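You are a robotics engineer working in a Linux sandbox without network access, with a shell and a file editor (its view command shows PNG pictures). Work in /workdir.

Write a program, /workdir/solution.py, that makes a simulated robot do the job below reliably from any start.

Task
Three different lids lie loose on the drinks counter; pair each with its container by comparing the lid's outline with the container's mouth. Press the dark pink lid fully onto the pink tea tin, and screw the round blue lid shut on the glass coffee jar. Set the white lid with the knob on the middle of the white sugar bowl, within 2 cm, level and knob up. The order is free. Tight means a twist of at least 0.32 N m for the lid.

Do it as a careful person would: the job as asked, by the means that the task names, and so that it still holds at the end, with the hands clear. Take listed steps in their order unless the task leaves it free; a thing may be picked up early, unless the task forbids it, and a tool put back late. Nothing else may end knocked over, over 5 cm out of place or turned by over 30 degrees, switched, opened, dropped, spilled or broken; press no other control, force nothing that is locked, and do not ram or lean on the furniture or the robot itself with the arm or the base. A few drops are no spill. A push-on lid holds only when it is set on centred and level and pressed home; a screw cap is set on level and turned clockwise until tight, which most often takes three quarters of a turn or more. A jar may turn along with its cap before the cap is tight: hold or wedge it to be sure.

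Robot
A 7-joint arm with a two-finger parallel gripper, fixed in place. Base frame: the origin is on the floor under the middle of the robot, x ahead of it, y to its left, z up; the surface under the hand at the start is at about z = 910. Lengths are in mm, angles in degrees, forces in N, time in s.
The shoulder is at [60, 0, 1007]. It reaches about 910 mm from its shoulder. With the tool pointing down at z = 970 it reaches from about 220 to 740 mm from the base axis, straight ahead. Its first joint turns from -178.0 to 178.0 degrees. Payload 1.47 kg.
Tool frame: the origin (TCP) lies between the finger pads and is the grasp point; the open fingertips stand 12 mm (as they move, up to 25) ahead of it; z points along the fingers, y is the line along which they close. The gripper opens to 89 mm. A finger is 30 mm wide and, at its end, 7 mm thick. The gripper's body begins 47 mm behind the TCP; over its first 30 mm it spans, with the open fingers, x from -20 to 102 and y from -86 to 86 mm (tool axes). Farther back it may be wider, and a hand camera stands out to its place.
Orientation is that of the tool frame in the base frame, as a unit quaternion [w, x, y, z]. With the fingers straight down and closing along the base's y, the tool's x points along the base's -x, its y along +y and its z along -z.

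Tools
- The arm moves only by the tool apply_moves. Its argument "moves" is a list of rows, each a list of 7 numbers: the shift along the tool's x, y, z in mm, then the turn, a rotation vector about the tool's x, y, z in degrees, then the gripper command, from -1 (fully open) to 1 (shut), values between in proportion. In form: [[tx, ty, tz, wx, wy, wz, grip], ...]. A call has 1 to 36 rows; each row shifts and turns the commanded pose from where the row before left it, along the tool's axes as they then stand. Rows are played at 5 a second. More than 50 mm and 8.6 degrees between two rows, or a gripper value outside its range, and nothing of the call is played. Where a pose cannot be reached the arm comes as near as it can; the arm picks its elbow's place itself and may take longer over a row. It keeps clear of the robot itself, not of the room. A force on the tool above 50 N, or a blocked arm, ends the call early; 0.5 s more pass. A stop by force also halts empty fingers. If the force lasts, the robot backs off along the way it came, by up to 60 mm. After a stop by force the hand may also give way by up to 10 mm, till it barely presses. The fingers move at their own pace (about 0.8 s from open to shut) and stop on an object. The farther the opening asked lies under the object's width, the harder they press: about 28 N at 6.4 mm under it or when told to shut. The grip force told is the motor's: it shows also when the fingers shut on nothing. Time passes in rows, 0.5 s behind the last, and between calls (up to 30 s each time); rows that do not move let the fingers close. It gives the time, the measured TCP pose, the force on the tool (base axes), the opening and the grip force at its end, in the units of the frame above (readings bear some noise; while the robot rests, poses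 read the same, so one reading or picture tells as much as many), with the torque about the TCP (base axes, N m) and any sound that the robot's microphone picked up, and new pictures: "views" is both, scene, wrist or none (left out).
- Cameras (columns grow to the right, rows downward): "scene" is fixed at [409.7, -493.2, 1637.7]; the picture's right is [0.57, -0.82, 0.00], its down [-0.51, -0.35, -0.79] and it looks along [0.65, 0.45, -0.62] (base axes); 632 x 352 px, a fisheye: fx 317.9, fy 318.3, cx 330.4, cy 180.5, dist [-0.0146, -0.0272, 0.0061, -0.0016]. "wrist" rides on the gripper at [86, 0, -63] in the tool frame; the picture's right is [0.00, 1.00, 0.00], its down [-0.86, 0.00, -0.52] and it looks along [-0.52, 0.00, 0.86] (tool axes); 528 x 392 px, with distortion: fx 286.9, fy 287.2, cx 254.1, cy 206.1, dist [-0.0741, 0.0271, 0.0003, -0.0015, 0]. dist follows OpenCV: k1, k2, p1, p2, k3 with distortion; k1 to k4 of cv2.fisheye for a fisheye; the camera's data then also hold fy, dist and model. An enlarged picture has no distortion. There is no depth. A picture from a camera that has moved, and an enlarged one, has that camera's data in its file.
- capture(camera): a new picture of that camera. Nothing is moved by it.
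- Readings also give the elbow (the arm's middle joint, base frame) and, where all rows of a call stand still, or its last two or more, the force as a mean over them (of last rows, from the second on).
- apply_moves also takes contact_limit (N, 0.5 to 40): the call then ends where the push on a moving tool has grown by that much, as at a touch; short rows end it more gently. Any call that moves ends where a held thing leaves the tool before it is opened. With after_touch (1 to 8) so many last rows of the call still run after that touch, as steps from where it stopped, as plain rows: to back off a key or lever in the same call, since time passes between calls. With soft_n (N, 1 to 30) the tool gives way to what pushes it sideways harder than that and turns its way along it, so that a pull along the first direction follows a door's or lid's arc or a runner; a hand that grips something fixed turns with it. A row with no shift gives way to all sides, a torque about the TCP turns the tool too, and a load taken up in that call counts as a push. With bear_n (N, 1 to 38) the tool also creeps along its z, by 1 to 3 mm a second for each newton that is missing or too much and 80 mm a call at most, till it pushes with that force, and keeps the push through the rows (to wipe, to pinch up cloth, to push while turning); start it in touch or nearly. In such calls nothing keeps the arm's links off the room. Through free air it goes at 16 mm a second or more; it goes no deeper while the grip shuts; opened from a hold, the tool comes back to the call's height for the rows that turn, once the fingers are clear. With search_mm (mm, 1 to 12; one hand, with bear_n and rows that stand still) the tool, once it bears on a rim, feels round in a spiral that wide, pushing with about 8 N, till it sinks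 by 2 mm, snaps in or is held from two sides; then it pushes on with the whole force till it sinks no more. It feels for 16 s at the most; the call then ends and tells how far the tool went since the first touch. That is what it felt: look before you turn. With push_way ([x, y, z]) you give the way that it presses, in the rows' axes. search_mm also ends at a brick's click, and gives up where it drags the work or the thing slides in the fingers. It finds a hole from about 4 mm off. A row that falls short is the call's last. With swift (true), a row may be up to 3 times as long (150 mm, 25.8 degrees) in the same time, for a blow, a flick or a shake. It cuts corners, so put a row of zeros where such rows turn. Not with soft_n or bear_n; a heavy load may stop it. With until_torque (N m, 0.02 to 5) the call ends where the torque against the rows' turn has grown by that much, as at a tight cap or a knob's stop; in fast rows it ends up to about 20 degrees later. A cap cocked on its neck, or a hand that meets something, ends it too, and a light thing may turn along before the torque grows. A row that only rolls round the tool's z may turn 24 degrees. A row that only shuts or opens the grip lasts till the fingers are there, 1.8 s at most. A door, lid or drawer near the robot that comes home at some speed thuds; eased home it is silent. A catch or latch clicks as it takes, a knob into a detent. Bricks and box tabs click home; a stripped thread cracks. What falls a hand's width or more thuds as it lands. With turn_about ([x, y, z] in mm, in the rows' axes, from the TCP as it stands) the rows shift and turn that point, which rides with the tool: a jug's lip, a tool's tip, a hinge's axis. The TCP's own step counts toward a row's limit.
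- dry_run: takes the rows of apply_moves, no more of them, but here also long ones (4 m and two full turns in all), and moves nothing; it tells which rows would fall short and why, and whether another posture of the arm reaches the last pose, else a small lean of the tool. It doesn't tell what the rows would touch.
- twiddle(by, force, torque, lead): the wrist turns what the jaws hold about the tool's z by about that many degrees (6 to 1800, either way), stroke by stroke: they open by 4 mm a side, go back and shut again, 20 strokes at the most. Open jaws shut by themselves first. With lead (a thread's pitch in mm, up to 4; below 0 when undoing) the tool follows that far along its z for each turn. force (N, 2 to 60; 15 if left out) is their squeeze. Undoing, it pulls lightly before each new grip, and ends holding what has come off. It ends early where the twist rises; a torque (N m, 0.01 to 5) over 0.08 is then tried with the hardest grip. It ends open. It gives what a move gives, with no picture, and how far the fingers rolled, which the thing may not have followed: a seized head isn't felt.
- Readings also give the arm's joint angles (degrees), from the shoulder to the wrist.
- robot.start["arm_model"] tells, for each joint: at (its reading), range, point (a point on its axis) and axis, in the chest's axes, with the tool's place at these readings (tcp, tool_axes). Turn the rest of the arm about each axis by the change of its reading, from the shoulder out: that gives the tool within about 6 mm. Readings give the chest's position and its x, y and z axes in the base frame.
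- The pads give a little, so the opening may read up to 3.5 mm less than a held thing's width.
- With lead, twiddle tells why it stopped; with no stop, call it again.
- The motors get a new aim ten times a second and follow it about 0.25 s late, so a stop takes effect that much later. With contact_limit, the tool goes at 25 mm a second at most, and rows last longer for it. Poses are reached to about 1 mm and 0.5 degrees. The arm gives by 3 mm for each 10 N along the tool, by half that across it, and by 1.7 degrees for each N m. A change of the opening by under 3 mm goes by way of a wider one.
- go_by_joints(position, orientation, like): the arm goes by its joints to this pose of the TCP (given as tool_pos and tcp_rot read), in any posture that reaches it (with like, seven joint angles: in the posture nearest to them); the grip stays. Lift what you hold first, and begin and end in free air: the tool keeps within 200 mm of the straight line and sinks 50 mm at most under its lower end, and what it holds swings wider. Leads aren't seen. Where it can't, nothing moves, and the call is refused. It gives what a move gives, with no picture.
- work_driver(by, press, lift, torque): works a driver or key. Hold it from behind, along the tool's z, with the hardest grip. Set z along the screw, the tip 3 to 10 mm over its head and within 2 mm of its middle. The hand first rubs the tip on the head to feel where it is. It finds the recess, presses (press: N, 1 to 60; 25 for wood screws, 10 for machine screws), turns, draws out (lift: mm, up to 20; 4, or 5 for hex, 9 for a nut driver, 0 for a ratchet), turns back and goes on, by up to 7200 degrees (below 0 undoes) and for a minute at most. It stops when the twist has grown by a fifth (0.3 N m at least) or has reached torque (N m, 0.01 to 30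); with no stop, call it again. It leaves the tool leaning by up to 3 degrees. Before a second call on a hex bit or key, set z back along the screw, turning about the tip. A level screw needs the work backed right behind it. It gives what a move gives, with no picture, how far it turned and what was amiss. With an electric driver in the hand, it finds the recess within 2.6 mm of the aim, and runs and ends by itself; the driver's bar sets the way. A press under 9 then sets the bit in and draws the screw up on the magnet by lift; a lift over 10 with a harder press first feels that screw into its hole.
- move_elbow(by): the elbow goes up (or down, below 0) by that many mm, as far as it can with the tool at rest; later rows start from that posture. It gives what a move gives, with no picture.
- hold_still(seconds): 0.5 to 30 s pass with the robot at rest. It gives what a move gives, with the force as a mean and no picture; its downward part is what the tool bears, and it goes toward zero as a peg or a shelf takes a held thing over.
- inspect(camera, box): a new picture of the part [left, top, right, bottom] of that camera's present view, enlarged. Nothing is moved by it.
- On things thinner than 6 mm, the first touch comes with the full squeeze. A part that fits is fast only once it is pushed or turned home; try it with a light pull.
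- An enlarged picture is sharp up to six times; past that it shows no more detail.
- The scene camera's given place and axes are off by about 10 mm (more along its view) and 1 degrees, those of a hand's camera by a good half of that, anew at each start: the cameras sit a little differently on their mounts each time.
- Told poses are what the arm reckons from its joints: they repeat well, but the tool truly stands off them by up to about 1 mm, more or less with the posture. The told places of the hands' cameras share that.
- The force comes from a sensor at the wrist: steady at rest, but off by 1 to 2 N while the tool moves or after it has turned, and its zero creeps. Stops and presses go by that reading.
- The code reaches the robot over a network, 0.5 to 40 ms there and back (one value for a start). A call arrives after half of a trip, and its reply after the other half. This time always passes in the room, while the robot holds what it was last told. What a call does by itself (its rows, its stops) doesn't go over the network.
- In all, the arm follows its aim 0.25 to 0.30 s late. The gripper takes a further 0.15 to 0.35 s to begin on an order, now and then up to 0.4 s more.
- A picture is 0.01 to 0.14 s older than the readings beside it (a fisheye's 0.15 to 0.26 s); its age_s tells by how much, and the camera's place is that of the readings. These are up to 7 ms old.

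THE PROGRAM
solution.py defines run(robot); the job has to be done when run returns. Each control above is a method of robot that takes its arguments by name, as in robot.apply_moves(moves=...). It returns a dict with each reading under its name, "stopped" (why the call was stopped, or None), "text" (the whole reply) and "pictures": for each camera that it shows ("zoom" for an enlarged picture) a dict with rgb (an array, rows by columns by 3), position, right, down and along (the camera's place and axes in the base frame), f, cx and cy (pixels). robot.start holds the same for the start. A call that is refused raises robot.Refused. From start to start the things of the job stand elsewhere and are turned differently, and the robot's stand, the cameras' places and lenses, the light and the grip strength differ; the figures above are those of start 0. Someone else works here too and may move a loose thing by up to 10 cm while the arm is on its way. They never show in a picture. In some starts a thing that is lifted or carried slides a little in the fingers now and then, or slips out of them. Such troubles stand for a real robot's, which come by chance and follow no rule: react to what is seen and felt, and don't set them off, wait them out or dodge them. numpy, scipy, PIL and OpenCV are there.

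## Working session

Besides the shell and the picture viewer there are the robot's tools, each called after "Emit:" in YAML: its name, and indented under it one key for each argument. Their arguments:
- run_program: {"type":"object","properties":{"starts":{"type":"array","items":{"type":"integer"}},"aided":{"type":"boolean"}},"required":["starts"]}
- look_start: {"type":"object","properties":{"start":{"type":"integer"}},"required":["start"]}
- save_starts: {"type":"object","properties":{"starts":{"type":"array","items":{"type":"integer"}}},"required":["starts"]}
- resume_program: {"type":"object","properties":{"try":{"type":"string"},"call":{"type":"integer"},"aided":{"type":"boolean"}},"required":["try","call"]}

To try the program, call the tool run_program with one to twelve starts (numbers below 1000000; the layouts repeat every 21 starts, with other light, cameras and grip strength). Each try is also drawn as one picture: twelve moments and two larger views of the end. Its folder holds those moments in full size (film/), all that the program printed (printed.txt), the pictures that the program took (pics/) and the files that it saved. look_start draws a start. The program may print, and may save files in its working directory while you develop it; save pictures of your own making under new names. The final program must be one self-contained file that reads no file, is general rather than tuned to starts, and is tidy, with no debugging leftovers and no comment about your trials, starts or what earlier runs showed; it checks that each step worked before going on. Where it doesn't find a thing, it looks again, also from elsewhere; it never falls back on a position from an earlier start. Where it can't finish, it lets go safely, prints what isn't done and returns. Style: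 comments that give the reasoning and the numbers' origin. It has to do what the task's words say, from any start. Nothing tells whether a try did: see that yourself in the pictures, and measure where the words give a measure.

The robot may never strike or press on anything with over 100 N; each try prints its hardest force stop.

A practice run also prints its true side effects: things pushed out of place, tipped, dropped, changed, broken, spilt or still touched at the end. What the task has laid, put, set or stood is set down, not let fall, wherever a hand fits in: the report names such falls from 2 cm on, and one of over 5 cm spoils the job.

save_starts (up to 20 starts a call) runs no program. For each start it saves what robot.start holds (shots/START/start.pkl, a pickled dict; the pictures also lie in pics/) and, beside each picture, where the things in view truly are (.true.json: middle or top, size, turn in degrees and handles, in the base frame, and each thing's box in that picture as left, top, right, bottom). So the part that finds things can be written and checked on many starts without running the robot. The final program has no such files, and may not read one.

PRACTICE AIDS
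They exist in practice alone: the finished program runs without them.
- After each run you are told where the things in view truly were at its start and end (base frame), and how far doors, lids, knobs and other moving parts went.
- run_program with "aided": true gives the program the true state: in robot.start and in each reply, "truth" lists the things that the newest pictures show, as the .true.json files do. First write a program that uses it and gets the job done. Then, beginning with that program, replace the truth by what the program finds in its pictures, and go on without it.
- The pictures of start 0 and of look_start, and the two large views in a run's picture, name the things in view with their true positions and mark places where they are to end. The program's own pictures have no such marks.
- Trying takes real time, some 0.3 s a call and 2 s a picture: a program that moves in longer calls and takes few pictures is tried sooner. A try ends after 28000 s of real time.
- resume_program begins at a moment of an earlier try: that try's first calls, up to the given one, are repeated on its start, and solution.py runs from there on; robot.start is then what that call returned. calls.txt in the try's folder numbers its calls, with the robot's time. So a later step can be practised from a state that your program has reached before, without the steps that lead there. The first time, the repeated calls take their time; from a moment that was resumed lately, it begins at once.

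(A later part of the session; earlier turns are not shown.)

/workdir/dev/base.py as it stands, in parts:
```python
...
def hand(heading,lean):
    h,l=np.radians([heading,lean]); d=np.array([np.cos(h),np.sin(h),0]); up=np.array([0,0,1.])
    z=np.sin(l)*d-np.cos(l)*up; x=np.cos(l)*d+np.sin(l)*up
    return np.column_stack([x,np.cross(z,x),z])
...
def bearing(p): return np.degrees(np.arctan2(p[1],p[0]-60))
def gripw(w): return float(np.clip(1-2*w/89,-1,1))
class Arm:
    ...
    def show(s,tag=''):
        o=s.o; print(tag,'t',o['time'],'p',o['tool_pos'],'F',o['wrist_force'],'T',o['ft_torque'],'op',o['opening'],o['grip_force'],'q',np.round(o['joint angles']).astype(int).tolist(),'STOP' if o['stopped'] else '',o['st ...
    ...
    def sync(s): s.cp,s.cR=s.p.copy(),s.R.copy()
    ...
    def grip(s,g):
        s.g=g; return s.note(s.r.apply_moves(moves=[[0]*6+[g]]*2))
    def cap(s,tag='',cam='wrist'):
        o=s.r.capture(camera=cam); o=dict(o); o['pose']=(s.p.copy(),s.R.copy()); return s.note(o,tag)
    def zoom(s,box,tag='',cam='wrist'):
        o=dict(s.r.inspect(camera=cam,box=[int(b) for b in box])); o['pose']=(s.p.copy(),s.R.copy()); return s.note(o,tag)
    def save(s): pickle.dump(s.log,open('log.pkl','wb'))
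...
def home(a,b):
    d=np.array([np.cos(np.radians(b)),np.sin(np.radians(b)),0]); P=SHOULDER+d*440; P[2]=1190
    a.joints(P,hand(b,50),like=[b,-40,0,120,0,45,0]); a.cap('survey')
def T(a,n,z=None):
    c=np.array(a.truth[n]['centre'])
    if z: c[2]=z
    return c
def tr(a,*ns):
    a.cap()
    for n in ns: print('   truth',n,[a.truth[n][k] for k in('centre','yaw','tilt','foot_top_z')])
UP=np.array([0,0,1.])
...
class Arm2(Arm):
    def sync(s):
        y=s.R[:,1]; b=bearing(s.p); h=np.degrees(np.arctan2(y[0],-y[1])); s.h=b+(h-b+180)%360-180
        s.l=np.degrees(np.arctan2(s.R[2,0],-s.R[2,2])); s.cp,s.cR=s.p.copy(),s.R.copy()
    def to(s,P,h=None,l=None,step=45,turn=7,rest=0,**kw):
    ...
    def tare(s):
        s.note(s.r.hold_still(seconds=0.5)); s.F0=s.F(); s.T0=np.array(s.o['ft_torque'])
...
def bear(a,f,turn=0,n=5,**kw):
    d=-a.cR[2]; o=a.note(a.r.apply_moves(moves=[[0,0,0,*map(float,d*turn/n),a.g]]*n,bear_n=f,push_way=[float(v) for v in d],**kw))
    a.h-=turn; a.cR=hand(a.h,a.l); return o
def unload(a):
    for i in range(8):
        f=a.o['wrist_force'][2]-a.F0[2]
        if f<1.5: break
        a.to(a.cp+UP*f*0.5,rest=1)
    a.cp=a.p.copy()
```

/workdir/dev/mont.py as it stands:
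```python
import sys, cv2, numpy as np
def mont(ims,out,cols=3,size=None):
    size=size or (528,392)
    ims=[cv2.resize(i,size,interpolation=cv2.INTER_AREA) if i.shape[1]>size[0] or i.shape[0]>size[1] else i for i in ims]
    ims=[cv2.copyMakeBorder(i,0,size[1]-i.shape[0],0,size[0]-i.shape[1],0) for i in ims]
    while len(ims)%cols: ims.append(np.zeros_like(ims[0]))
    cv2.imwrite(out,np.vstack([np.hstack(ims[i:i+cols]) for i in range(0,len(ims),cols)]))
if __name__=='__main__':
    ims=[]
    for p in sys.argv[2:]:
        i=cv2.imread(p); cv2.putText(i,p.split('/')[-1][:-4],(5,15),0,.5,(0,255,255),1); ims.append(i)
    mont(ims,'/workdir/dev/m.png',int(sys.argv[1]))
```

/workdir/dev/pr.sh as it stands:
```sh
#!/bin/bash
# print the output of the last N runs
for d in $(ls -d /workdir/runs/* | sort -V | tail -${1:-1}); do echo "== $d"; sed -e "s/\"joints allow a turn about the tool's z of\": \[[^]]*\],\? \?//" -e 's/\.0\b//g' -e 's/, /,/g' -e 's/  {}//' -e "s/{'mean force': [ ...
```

```bash
cd /workdir; dev/pr.sh 1
```

```text
== /workdir/runs/010_start9
46 30.815705751729187 593.7734010299652
grip t 14.4 p [687.1,376.8,1011.6] F [0,-0.1,0.2] T [-0.03,0.02,0] op 73.5 28.3 q [37,35,-12,70,18,52,-26]   
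   truth tea tin [[686,375,966],136,0,[910,1023]]
lift t 15.8 p [686.6,376.7,1020.9] F [-0.2,-0.2,-2] T [-0.06,0,-0.02] op 73.5 27.8 q [37,35,-12,69,18,54,-25]   
   truth tea tin [[685,375,976],136,0,[919,1032]]
down t 20.8 p [538.3,284.7,1011.4] F [0,-0.1,-2] T [0.04,-0.04,-0.01] op 73.5 27.8 q [27,6,-4,107,27,58,-76] STOP stopped in row 8: the force on the tool changed by as much as was asked
   truth tea tin [[538,282,966],176,0,[910,1023]]
grip t 30.8 p [636.2,540,1067.8] F [0.4,0.4,2.4] T [-0.04,-0.03,-0.04] op 61.5 27.7 q [47,40,-7,61,7,42,-4]   
   truth coffee jar [[638,541,991],-162,0,[910,1073]]
lift t 32.8 p [636.3,540.4,1078.5] F [-0.2,0.2,-5.3] T [-0.03,-0.03,-0.03] op 59.2 27.4 q [47,40,-7,59,7,44,-3]   
   truth coffee jar [[638,542,999],-160,1,[917,1081]]
 t 35.9 p [557.7,417.2,1077.8] F [-0.2,0.5,-4.9] T [-0.08,-0.02,-0.05] op 59.2 28.4 q [49,8,-10,106,8,29,-9]   
   truth coffee jar [[560,418,998],-160,1,[916,1081]]
down t 37.8 p [558,417,1071.2] F [0.5,0.2,-2.6] T [0.07,0,0.01] op 59.2 27.6 q [49,8,-10,106,8,28,-10] STOP stopped in row 7: the force on the tool changed by as much as was asked
   truth coffee jar [[561,418,991],-160,0,[910,1073]]
 t 45 p [455.8,197.8,943.8] F [0,1.4,20.9] T [1.11,-1.14,0.13] op 88.8 0.1 q [39,-7,-13,130,-1,53,-19]   
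grip t 47.2 p [455.8,197.9,947.5] F [-0.1,1.9,29.2] T [-0.1,0.06,0.08] op 54 10.3 q [39,-5,-12,126,-1,57,-18]   
   truth pink [[450,192,919],135,0,[910,928]]
SHORT t 48.3 p [452.1,193.7,992.1] F [-0.5,-1,3.9] T [0.14,-0.06,0.01] op 0 22.4 q [38,-8,-11,122,-2,65,-18] STOP stopped in row 3: the held thing left the tool; the commanded pose is now the measured one {'stopped in row 3': 'the held thing left the tool; the commanded pose is now the measured one'}
   truth pink [[447,190,919],135,0,[910,928]]
   truth tea tin [[567,314,966],176,0,[910,1023]]
touch t 53.2 p [535,279.9,1047.3] F [0.1,0.1,0.7] T [-0.03,0.02,0.01] op 0 22.1 q [39,14,-10,86,2,80,32] STOP stopped in row 5: the force on the tool changed by as much as was asked
   truth pink [[447,190,919],135,0,[910,928]]
   truth tea tin [[567,314,966],176,0,[910,1023]]
5 t 55.3 p [535.1,279.9,1047] F [-1.6,-1,5.4] T [-0.02,0.05,0.01] op 0 23 q [39,14,-10,86,2,79,32]   
   truth pink [[447,190,919],135,0,[910,928]]
10 t 57.5 p [535.4,280.1,1047] F [-2.8,-1.5,9.3] T [-0.06,0.07,0.01] op 0 22.4 q [39,14,-10,86,2,79,32]   
   truth pink [[447,190,919],135,0,[910,928]]
15 t 59.7 p [535.5,280.1,1046.9] F [-2.4,-1,15.2] T [-0.03,0.05,0] op 0 23 q [39,14,-10,87,2,78,32]   
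   truth pink [[447,190,919],135,0,[910,928]]
20 t 61.9 p [535.6,280.1,1046.9] F [-3.6,-1.7,19.2] T [-0.01,0.05,0.01] op 0 22.2 q [39,14,-10,87,2,78,32]   
   truth pink [[447,190,919],135,0,[910,928]]
25 t 64.1 p [535.7,280.2,1046.8] F [-5.6,-2.7,24.5] T [-0.05,0.08,0.03] op 0 22.6 q [39,14,-10,88,2,78,32]   
   truth pink [[447,190,919],135,0,[910,928]]
   truth pink [[447,190,919],135,0,[910,928]]
   truth tea tin [[569,320,966],172,0,[910,1023]]
touch t 78.5 p [534.1,279.8,1052] F [0,0.3,0] T [-0.04,-0.01,0] op 0 23.2 q [38,14,-9,85,1,80,32] 
20 t 80.7 p [534.5,280,1039.1] F [-4.6,-2.7,20.7] T [0.21,0.07,0.01] op 0 22.6 q [38,13,-9,89,2,76,32]   
   truth pink [[447,190,919],135,0,[910,928]]
30 t 82.9 p [534.7,280.2,1039] F [-7.8,-5.8,31.1] T [0.29,0.12,0.07] op 0 22.8 q [38,13,-9,90,2,75,32]   
   truth pink [[447,190,919],135,0,[910,928]]
38 t 85 p [535.3,280.3,1038.9] F [-8.4,-5.9,38.2] T [0.38,0.1,0.08] op 0 22.3 q [38,12,-8,90,2,74,32]   
   truth pink [[447,190,919],135,0,[910,928]]
   truth pink [[447,190,919],135,0,[910,928]]
   truth tea tin [[570,321,966],171,0,[910,1023]]
```

```bash
cd /workdir; cat > dev/e6.py <<'E'
def near(yaw,b): return b+(yaw-b+45)%90-45
def run(robot):
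    a=Arm2(robot)
    try:
        b=45*np.sign(a.p[1]); home(a,b); a.to(a.cp,b,70); a.cap()
        t=T(a,'tea tin',1023+18); h=near(a.truth['tea tin']['yaw'],bearing(t))
        a.to(t+UP*70,h,0); a.to(t+UP*17,rest=2); o=a.cap('tin'); a.zoom([140,90,370,320])
        c=T(a,'pink',928); h=near(a.truth['pink']['yaw'],bearing(c))
        a.to(c+UP*190,h,0); a.to(c+UP*30,rest=2); a.cap('pink'); a.to(c,step=10,rest=2); a.show(); a.grip(1); a.show('grip'); tr(a,'pink')
        a.to(c+UP*130); h=near(a.truth['tea tin']['yaw'],bearing(t))
        a.to(t+UP*17,h,rest=2); a.tare(); tr(a,'pink','tea tin')
        for dx,dy,dh in((4,0,0),(-4,0,0),(0,4,0),(0,-4,0),(2,0,0),(-2,0,0),(0,2,0),(0,-2,0),(0,0,4),(0,0,-4),(0,0,0)):
            p=t+hand(h,0)@[dx,dy,0]
            a.to(p+UP*3,h+dh,rest=2); a.to(p-UP*18,step=2,contact_limit=3); a.show(f'touch {dx} {dy} {dh}'); print('    ',[(a.truth[n]['centre'],a.truth[n]['yaw'],a.truth[n]['tilt']) for n in('pink','tea tin')])
            if dx or dy or dh: a.to(p+UP*3)
        for f in (5,10,15,20,25):
            bear(a,f,n=8); a.show(f); print('    ',a.truth['pink'])
        unload(a); a.grip(-1); a.to(a.cp+UP*45); tr(a,'pink','tea tin'); a.grip(1); a.tare(); a.to(a.cp-UP*40,step=2,contact_limit=3); a.show('touch')
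        for f in (20,30,38):
            bear(a,f,n=8); a.show(f); print('    ',a.truth['pink'])
        unload(a); a.to(a.cp+UP*60); a.grip(-1); tr(a,'pink','tea tin')
    finally: a.save(); print('\n'*1800)
E
cat dev/base.py dev/e6.py > solution.py
```

```text
(no output)
```

Emit:
run_program:
  starts: [17]
  aided: true

```text
start 17: the program ran to its end; ended at 95 s after 74 calls; force stops 0; side effects: none; picture: runs/011_start17/film.png
truly, at the start (base frame, mm): tea tin middle [573.0, 221.0, 966.0], turned -172.0 degrees; sugar bowl lid middle [160.0, 297.0, 928.0], turned 8.0 degrees; sugar bowl middle [286.0, 392.0, 942.0], turned 76.0 degrees; coffee jar middle [616.0, 520.0, 991.0], turned -70.0 degrees; lid middle [258.0, 202.0, 923.0], turned 135.0 degrees; lid middle [385.0, 131.0, 919.0], turned 135.0 degrees; paper cup middle [74.0, 470.0, 965.0], turned -25.0 degrees
truly, at the end (base frame, mm): tea tin middle [572.0, 222.0, 966.0], turned -173.0 degrees; sugar bowl lid middle [160.0, 297.0, 928.0], turned 8.0 degrees; coffee jar middle [616.0, 520.0, 991.0], turned -70.0 degrees; lid middle [572.0, 222.0, 1017.0], turned 98.0 degrees; kitchen scale middle [615.0, 49.0, 919.0], turned -45.0 degrees; kitchen scale tare button middle [593.0, -50.0, 929.0], slid to -0.0 (shut 0.0, open 2.0); lid middle [258.0, 202.0, 923.0], turned 135.0 degrees; water jug middle [357.0, 555.0, 1015.0], turned -65.0 degrees
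truly, parts that move: kitchen scale tare button slides from 0 (shut) to 2 (open) mm: -0 at the start, -0 to -0 on the way, -0 at the end
], "joints allow a turn about the tool's z of": [160.0, -220.0]}
     {'name': 'lid', 'centre': [572.0, 222.0, 1017.0], 'size': [82.0, 82.0, 18.0], 'yaw': 98.0, 'tilt': 0, 'foot_top_z': [1008.0, 1026.0]}
38 t 88.2 p [573.3, 221.5, 1050.3] F [-7.2, -3.4, 36.8] T [-0.16, 0.57, 0.01] op 0.0 22.4 q [4, 17, 23, 84, -7, 80, 20]   {'mean force': [-7.41, -3.65, 36.6], "joints allow a turn about the tool's z of": [160.0, -220.0]}
     {'name': 'lid', 'centre': [572.0, 222.0, 1017.0], 'size': [82.0, 82.0, 18.0], 'yaw': 98.0, 'tilt': 0, 'foot_top_z': [1008.0, 1026.0]}
   truth pink [[572.0, 222.0, 1017.0], 98.0, 0, [1008.0, 1026.0]]
   truth tea tin [[572.0, 222.0, 966.0], -173.0, 0, [910.0, 1023.0]]
```

```bash
cd /workdir; dev/pr.sh 1 | sed 's/ q \[.*STOP.*/ STOP/'; ls runs/011*/pics/*.png
```

```text
== /workdir/runs/011_start17
 t 13.8 p [385.7,129.8,928.7] F [-1.3,-1.7,-0.1] T [0.25,-0.35,0.03] op 88.9 0.1 q [0,-22,20,144,9,57,-31]   
grip t 15.8 p [385.7,129.8,928.9] F [-1.4,-1.7,-0.3] T [0.24,-0.36,0.04] op 81.5 28 q [0,-22,20,144,9,57,-31]   
   truth pink [[386,130,919],135,0,[910,928]]
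   truth pink [[573,221,1044],98,0,[1035,1054]]
   truth tea tin [[573,221,966],-172,0,[910,1023]]
touch 4 0 0 t 22.5 p [577.1,221.1,1045.2] F [0.1,-0.1,0.1] T [0.01,0.02,0.01] op 81.5 27.5 STOP
     [([577,222,1031],98,3),([573,221,966],-172,0)]
touch -4 0 0 t 25.6 p [569.8,220.6,1044] F [0.9,0.1,-0.3] T [0,0.01,0.01] op 81.5 27.4 STOP
     [([570,221,1029],98,4),([570,221,967],-172,1)]
touch 0 4 0 t 29.7 p [572.7,217.2,1035.4] F [-0.4,0,1.2] T [0,-0.04,0.01] op 81.5 27.7 STOP
     [([573,218,1021],98,4),([572,218,966],-172,0)]
touch 0 -4 0 t 33.5 p [572.7,225.1,1035.5] F [-0.6,-0.2,0.8] T [-0.04,-0.01,-0.02] op 81.5 27.6 STOP
     [([573,226,1021],98,4),([572,225,967],-172,0)]
touch 2 0 0 t 37.5 p [575.1,221.3,1035.5] F [-0.8,-0.4,1.4] T [0.02,-0.02,0.02] op 81.5 27.7 STOP
     [([575,222,1021],98,4),([574,222,967],-172,0)]
touch -2 0 0 t 41.4 p [571.5,220.2,1035.4] F [-0.2,-0.2,1] T [0.01,-0.04,0] op 81.5 27.5 STOP
     [([571,221,1021],98,4),([571,221,966],-172,0)]
touch 0 2 0 t 45.4 p [572.5,219.3,1035.4] F [-0.8,-0.4,1] T [0.05,-0.03,0.03] op 81.5 27.7 STOP
     [([573,220,1020],98,4),([572,220,967],-171,0)]
touch 0 -2 0 t 49.2 p [572.8,222.6,1035.7] F [-0.6,-0.4,0.8] T [-0.03,0.03,-0.03] op 81.5 27.9 STOP
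     [([573,223,1021],98,4),([572,223,966],-172,0)]
touch 0 0 4 t 53.2 p [573,220.8,1035.2] F [-0.3,0.1,1] T [-0.01,-0.02,-0.01] op 81.5 28.2 STOP
     [([573,222,1021],102,4),([573,222,966],-170,0)]
touch 0 0 -4 t 57.3 p [573.1,221.6,1035.5] F [-0.4,-0.3,0.9] T [0.01,-0.02,0] op 81.5 27.7 STOP
     [([573,222,1021],94,4),([573,223,966],-174,0)]
touch 0 0 0 t 61.2 p [573.2,220.3,1035.3] F [-0.5,-0.2,1] T [0,-0.06,0.01] op 81.5 28 STOP
     [([573,221,1021],98,4),([573,221,966],-174,0)]
5 t 63.3 p [573.3,220.5,1034.1] F [-1.1,-0.6,4.7] T [0.03,-0.15,-0.01] op 81.5 28.1 q [4,17,24,86,-7,78,20]   
     {'name': 'lid','centre': [573,221,1019],'size': [82,82,18],'yaw': 98,'tilt': 4,'foot_top_z': [1008,1031]}
10 t 65.5 p [573.8,221.1,1033.2] F [-2,-1.5,9.5] T [-0.05,-0.16,-0.03] op 81.5 27.8 q [4,17,24,87,-7,77,20]   
     {'name': 'lid','centre': [574,222,1019],'size': [82,82,18],'yaw': 98,'tilt': 3,'foot_top_z': [1008,1029]}
15 t 67.7 p [573.6,220.6,1031.6] F [-4.5,-3.1,15.3] T [-0.05,-0.02,-0.02] op 81.5 28.9 q [4,17,24,87,-7,77,20]   {'mean force': [-3.79,-2.5,13.84],'heard': 'snap'}
     {'name': 'lid','centre': [574,222,1017],'size': [82,82,18],'yaw': 98,'tilt': 0,'foot_top_z': [1008,1027]}
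20 t 69.8 p [574.4,221.4,1027.6] F [-1.7,-1.4,17.6] T [0,0,0] op 81.5 28.3 q [4,17,24,88,-7,76,20]   
     {'name': 'lid','centre': [574,222,1017],'size': [82,82,18],'yaw': 98,'tilt': 0,'foot_top_z': [1008,1026]}
25 t 72 p [575.5,221.3,1011.2] F [-1.1,-1.9,17.4] T [-0.01,-0.01,0.03] op 81.2 26.4 q [4,17,23,90,-7,73,20]   
     {'name': 'lid','centre': [574,222,1017],'size': [82,82,18],'yaw': 98,'tilt': 0,'foot_top_z': [1008,1026]}
   truth pink [[571,222,1017],98,0,[1008,1026]]
   truth tea tin [[571,222,966],-173,0,[910,1023]]
touch t 81.6 p [573,220.9,1051.1] F [0.1,0,0.5] T [0,0.03,0.02] op 0 22.5 STOP
20 t 83.8 p [573.1,221.1,1050.7] F [-4.6,-2.8,19.4] T [-0.08,0.29,0.02] op 0 21.8 q [4,17,23,84,-7,80,20]   
     {'name': 'lid','centre': [571,222,1017],'size': [82,82,18],'yaw': 98,'tilt': 0,'foot_top_z': [1008,1026]}
30 t 86 p [573.3,221.3,1050.6] F [-6.8,-4,30.2] T [-0.13,0.44,0.03] op 0 21.8 q [4,17,23,84,-7,80,20]   
     {'name': 'lid','centre': [572,222,1017],'size': [82,82,18],'yaw': 98,'tilt': 0,'foot_top_z': [1008,1026]}
38 t 88.2 p [573.3,221.5,1050.3] F [-7.2,-3.4,36.8] T [-0.16,0.57,0.01] op 0 22.4 q [4,17,23,84,-7,80,20]   
     {'name': 'lid','centre': [572,222,1017],'size': [82,82,18],'yaw': 98,'tilt': 0,'foot_top_z': [1008,1026]}
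   truth pink [[572,222,1017],98,0,[1008,1026]]
   truth tea tin [[572,222,966],-173,0,[910,1023]]
runs/011_start17/pics/000_scene.png
runs/011_start17/pics/000_wrist.png
runs/011_start17/pics/002_wrist.png
runs/011_start17/pics/004_wrist.png
runs/011_start17/pics/008_wrist.png
runs/011_start17/pics/009_zoom.png
runs/011_start17/pics/013_wrist.png
runs/011_start17/pics/016_wrist.png
runs/011_start17/pics/021_wrist.png
runs/011_start17/pics/074_wrist.png
runs/011_start17/pics/090_wrist.png
```

```bash
cd /workdir/runs; ls 008*/pics/*wrist.png 004*/pics/*wrist.png | head -22 | tr '\n' ' '; python3 ../dev/mont.py 3 011*/pics/{002_wrist,004_wrist,009_zoom,013_wrist,021_wrist,090_wrist}.png $(ls 004*/pics/*wrist.png | sed -n '4,5p') $(ls 008*/pics/*wrist.png | sed -n '5p')
```

```text
004_start1/pics/000_wrist.png 004_start1/pics/002_wrist.png 004_start1/pics/008_wrist.png 004_start1/pics/011_wrist.png 004_start1/pics/015_wrist.png 004_start1/pics/017_wrist.png 004_start1/pics/019_wrist.png 004_start1/pics/022_wrist.png 004_start1/pics/024_wrist.png 004_start1/pics/026_wrist.png 004_start1/pics/028_wrist.png 004_start1/pics/031_wrist.png 004_start1/pics/033_wrist.png 004_start1/pics/035_wrist.png 004_start1/pics/037_wrist.png 004_start1/pics/040_wrist.png 008_start11/pics/000_wrist.png 008_start11/pics/002_wrist.png 008_start11/pics/004_wrist.png 008_start11/pics/011_wrist.png 008_start11/pics/016_wrist.png 008_start11/pics/019_wrist.png 
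```

View /workdir/dev/m.png

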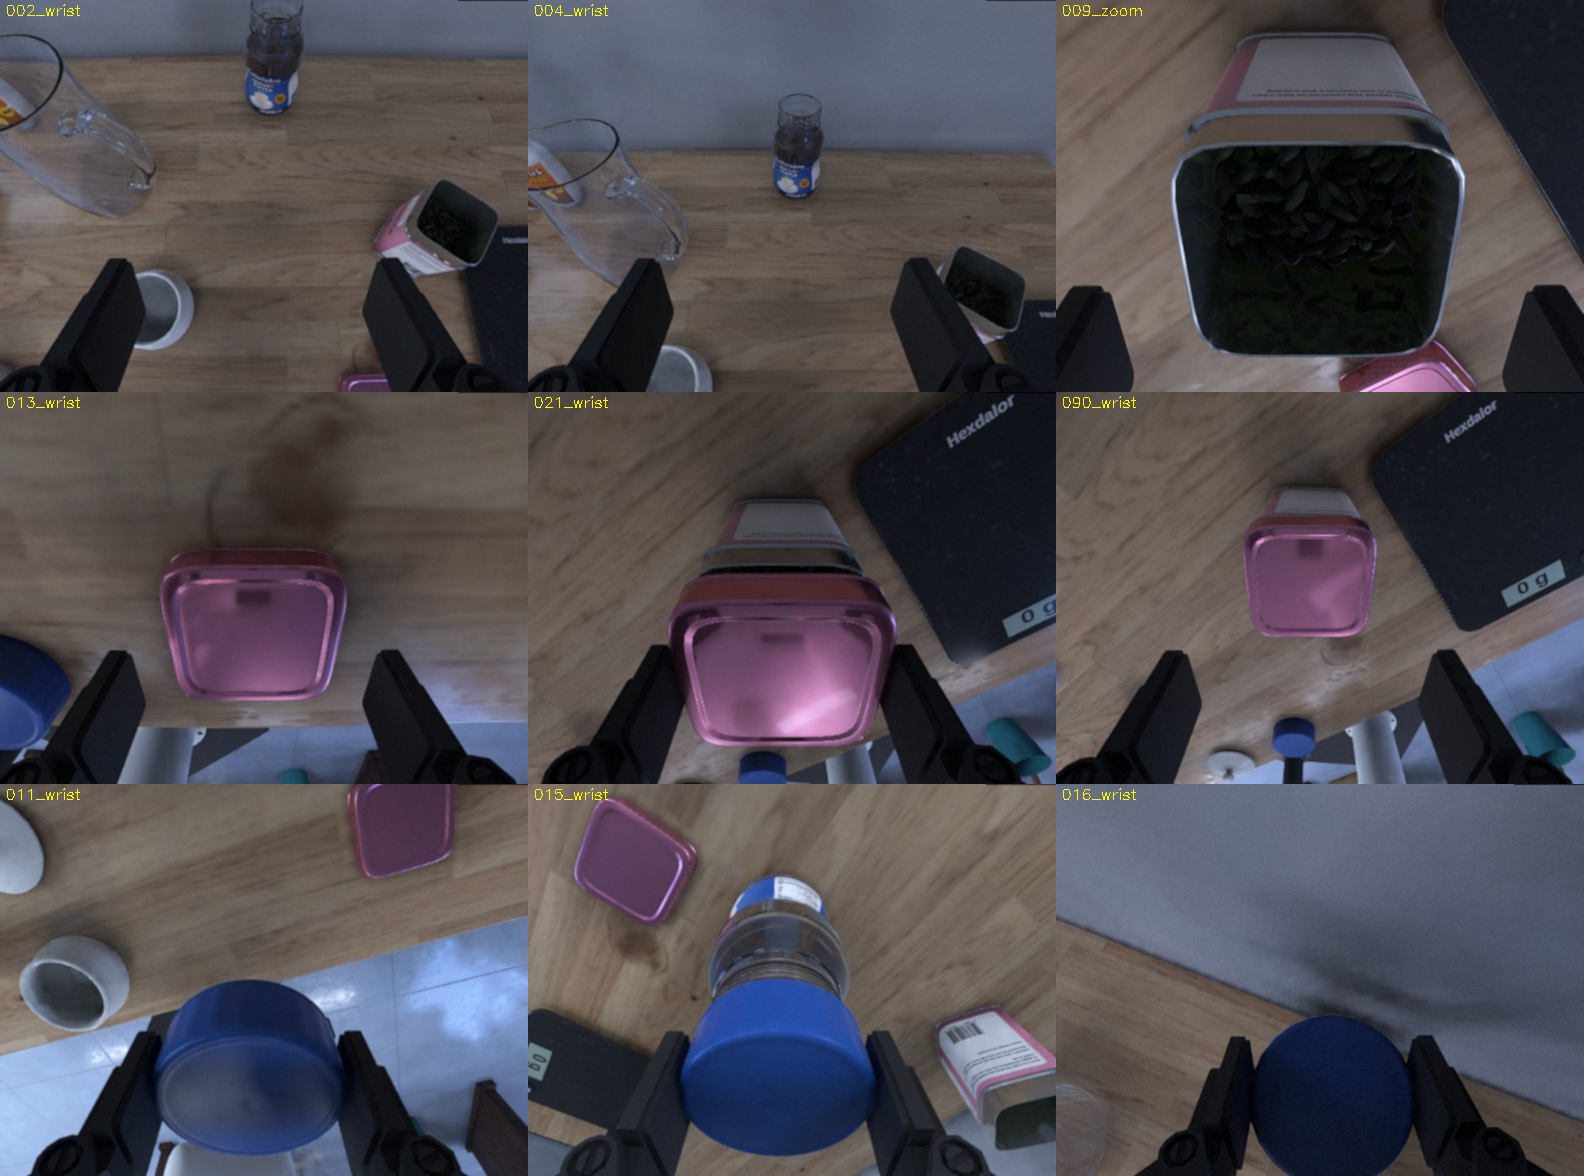

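```bash
cd /workdir; cat > dev/e5.py <<'E'
def run(robot):
    a=Arm2(robot); a.sync(); a.F0=np.zeros(3)
    try:
        unload(a); a.grip(-1); a.cap(); b=bearing(a.p); c=T(a,'blue',1077+24)
        a.to(c+UP*10,b+40,0,rest=2); a.cp=a.p.copy(); a.grip(gripw(46)); a.to(c+UP*10,rest=2); a.show(); a.tare()
        a.to(a.cp-UP*25,step=2,contact_limit=4); a.show('touch')
        def st(t): j,k=a.truth['coffee jar'],a.truth['blue']; print(t,a.p,np.round(a.o['wrist_force']-a.F0,1),np.round(a.o['ft_torque']-a.T0,2),a.o['opening'],a.o['stopped'] or '',j['centre'],j['tilt'],j['yaw'],(k['yaw']-j['yaw'])%360)
        for f,t in ((38,0),(38,0),(38,8),(38,8),(38,8),(38,8)):
            bear(a,f,t,8); st(t)
        for k in range(2): a.to(a.cp-UP*3,step=1,rest=1); st('deeper')
        for t in (6,6,6,-2,-2,-2,-2,-2,-2,-2,-2,-2,-10,5,5,5,5,5,5,5):
            a.to(a.cp,a.h-t,turn=1); st(t)
    finally: a.save(); print('\n'*1800)
E
cat dev/base.py dev/e5.py > solution.py
```

```text
(no output)
```

Emit:
resume_program:
  try: "004_start1"
  call: 33
  aided: true

```text
start 1: the program ran to its end; ended at 98 s after 38 calls; force stops 0; side effects: coffee jar/cap is still touched; picture: runs/012_start1/film.png
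truly, at the start (base frame, mm): tea tin middle [711.0, 388.0, 966.0], turned -167.0 degrees; sugar bowl lid middle [305.0, 382.0, 928.0], turned 134.0 degrees; sugar bowl middle [226.0, 279.0, 942.0], turned 173.0 degrees; coffee jar middle [544.0, 192.0, 991.0], turned -30.0 degrees; lid middle [353.0, 156.0, 923.0], turned 135.0 degrees; lid middle [480.0, 86.0, 919.0], turned 135.0 degrees
truly, at the end (base frame, mm): tea tin middle [711.0, 388.0, 966.0], turned -167.0 degrees; sugar bowl lid middle [305.0, 382.0, 928.0], turned 134.0 degrees; sugar bowl middle [226.0, 279.0, 942.0], turned 173.0 degrees; coffee jar middle [543.0, 197.0, 991.0], turned -124.0 degrees; lid middle [543.0, 197.0, 1064.0], turned -76.0 degrees; lid middle [480.0, 86.0, 919.0], turned 135.0 degrees; water jug middle [451.0, 510.0, 1015.0], turned -65.0 degrees; kitchen scale middle [721.0, -57.0, 919.0], turned -45.0 degrees
96.6] [-1.5  1.1 45.8] [-0.1  0.5  0.4] 51.2  [542.0, 197.0, 991.0] 0 -96.0 48.0
5 [ 543.6  195.3 1096.6] [ 0.5  1.2 45.8] [-0.12  0.46  0.36] 51.2  [543.0, 196.0, 991.0] 0 -101.0 49.0
5 [ 544.   194.5 1096.5] [ 0.3 -0.2 45.2] [-0.14  0.41  0.43] 51.2  [543.0, 195.0, 991.0] 0 -106.0 49.0
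5 [ 543.7  194.7 1096.5] [-1.1 -1.6 45.8] [-0.16  0.39  0.46] 51.2  [543.0, 195.0, 991.0] 0 -110.0 48.0
5 [ 543.4  194.2 1096.5] [-1.7 -1.9 46. ] [-0.14  0.35  0.43] 51.7  [543.0, 195.0, 991.0] 0 -115.0 48.0
5 [ 543.4  194.5 1096.4] [-2.8 -2.1 45.7] [0.02 0.51 0.44] 51.7  [543.0, 196.0, 991.0] 0 -120.0 48.0
5 [ 543.1  195.1 1096.1] [-2.2 -0.7 45.2] [0.12 0.35 0.46] 51.2  [543.0, 197.0, 991.0] 0 -124.0 48.0
```

```bash
cd /workdir; dev/pr.sh 1
```

```text
== /workdir/runs/012_start1
 t 50.7 p [542.2,194.7,1110.5] F [0,0,-0.5] T [-0.01,-0.01,-0.01] op 46.1 0 q [22,10,0,80,1,90,-40]   
touch t 54.2 p [542,193.9,1099.8] F [-0.6,0.4,0.6] T [-0.02,-0.03,0] op 45.6 0 q [22,10,0,83,1,88,-40] STOP stopped in row 10: the force on the tool changed by as much as was asked
0 [ 542.5  193.5 1097.4] [-4.2 -2.4 38.8] [-0.23  0.42  0.05] 49.6  [542,194,991] 0 -84 62
0 [ 542.4  193.7 1097.4] [-3.3 -2.3 38.4] [-0.25  0.41  0.03] 49.6  [542,194,991] 0 -84 62
8 [ 542.7  194.  1097.5] [-4.1 -2.8 38.4] [-0.15  0.37  0.33] 49.6  [542,194,991] 0 -85 55
8 [ 543.   194.8 1097.4] [-1.9 -1.4 39.1] [-0.19  0.28  0.39] 49.6  [542,195,991] 0 -89 52
8 [ 543.3  194.8 1097.4] [-0.9 -0.8 38.1] [-0.18  0.23  0.4 ] 49.6  [543,195,991] 0 -96 51
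8 [ 543.8  193.7 1097.2] [ 0.4 -1.1 38.8] [-0.23  0.26  0.37] 49.6  [543,195,991] 0 -104 51
deeper [ 543.8  193.5 1097.1] [ 0.4 -0.5 41.6] [-0.29  0.39  0.26] 50  [543,195,991] 0 -104 51
deeper [ 543.9  193.5 1096.8] [-0.6 -0.8 45.6] [-0.28  0.46  0.18] 50.8  [543,195,991] 0 -104 51
6 [ 543.6  193.6 1096.8] [-0.5 -1.6 45.6] [-0.31  0.45  0.48] 51.2  [543,195,991] 0 -106 48
6 [ 543.4  193.8 1096.7] [-2.7 -1.8 45.8] [-0.17  0.45  0.46] 51.2  [543,195,991] 0 -112 48
6 [ 543.   194.6 1096.5] [-3.6 -2.1 46.1] [-0.03  0.5   0.46] 51.2  [543,197,991] 0 -118 48
-2 [ 543.1  194.2 1096.5] [-3.4 -1.2 46. ] [ 0.08  0.56 -0.39] 51.2  [543,197,991] 0 -118 49
-2 [ 543.5  194.3 1096.5] [-2.3 -0.4 45.8] [ 0.01  0.6  -0.41] 51.2  [543,197,991] 0 -116 49
-2 [ 543.8  194.8 1096.6] [-0.7 -0.4 45.1] [ 0.07  0.51 -0.4 ] 51.2  [543,197,991] 0 -114 48
-2 [ 544.   195.2 1096.6] [-1.4  0.8 45.4] [ 0.17  0.5  -0.45] 50.8  [543,197,991] 0 -112 48
-2 [ 544.   195.3 1096.6] [-1.2  1.4 45.8] [ 0.16  0.57 -0.45] 50.8  [543,198,991] 0 -110 48
-2 [ 544.   195.8 1096.7] [-0.5  2.2 45.2] [ 0.26  0.56 -0.44] 50.8  [543,198,991] 0 -108 48
-2 [ 543.8  196.1 1096.7] [-0.5  3.  45. ] [ 0.17  0.57 -0.44] 50.8  [543,198,991] 0 -106 48
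-2 [ 543.7  196.2 1096.5] [-0.3  2.4 45.1] [ 0.25  0.62 -0.43] 50.8  [543,198,991] 0 -105 49
-2 [ 543.4  196.5 1096.5] [-1.2  2.9 45.8] [ 0.15  0.53 -0.44] 50.8  [542,198,991] 0 -103 49
-10 [ 542.5  197.1 1096.8] [-2.6  2.2 46. ] [-0.08  0.59 -0.5 ] 51.2  [542,198,991] 0 -93 48
5 [ 543.   196.5 1096.6] [-1.5  1.1 45.8] [-0.1  0.5  0.4] 51.2  [542,197,991] 0 -96 48
5 [ 543.6  195.3 1096.6] [ 0.5  1.2 45.8] [-0.12  0.46  0.36] 51.2  [543,196,991] 0 -101 49
5 [ 544.   194.5 1096.5] [ 0.3 -0.2 45.2] [-0.14  0.41  0.43] 51.2  [543,195,991] 0 -106 49
5 [ 543.7  194.7 1096.5] [-1.1 -1.6 45.8] [-0.16  0.39  0.46] 51.2  [543,195,991] 0 -110 48
5 [ 543.4  194.2 1096.5] [-1.7 -1.9 46. ] [-0.14  0.35  0.43] 51.7  [543,195,991] 0 -115 48
5 [ 543.4  194.5 1096.4] [-2.8 -2.1 45.7] [0.02 0.51 0.44] 51.7  [543,196,991] 0 -120 48
5 [ 543.1  195.1 1096.1] [-2.2 -0.7 45.2] [0.12 0.35 0.46] 51.2  [543,197,991] 0 -124 48
```

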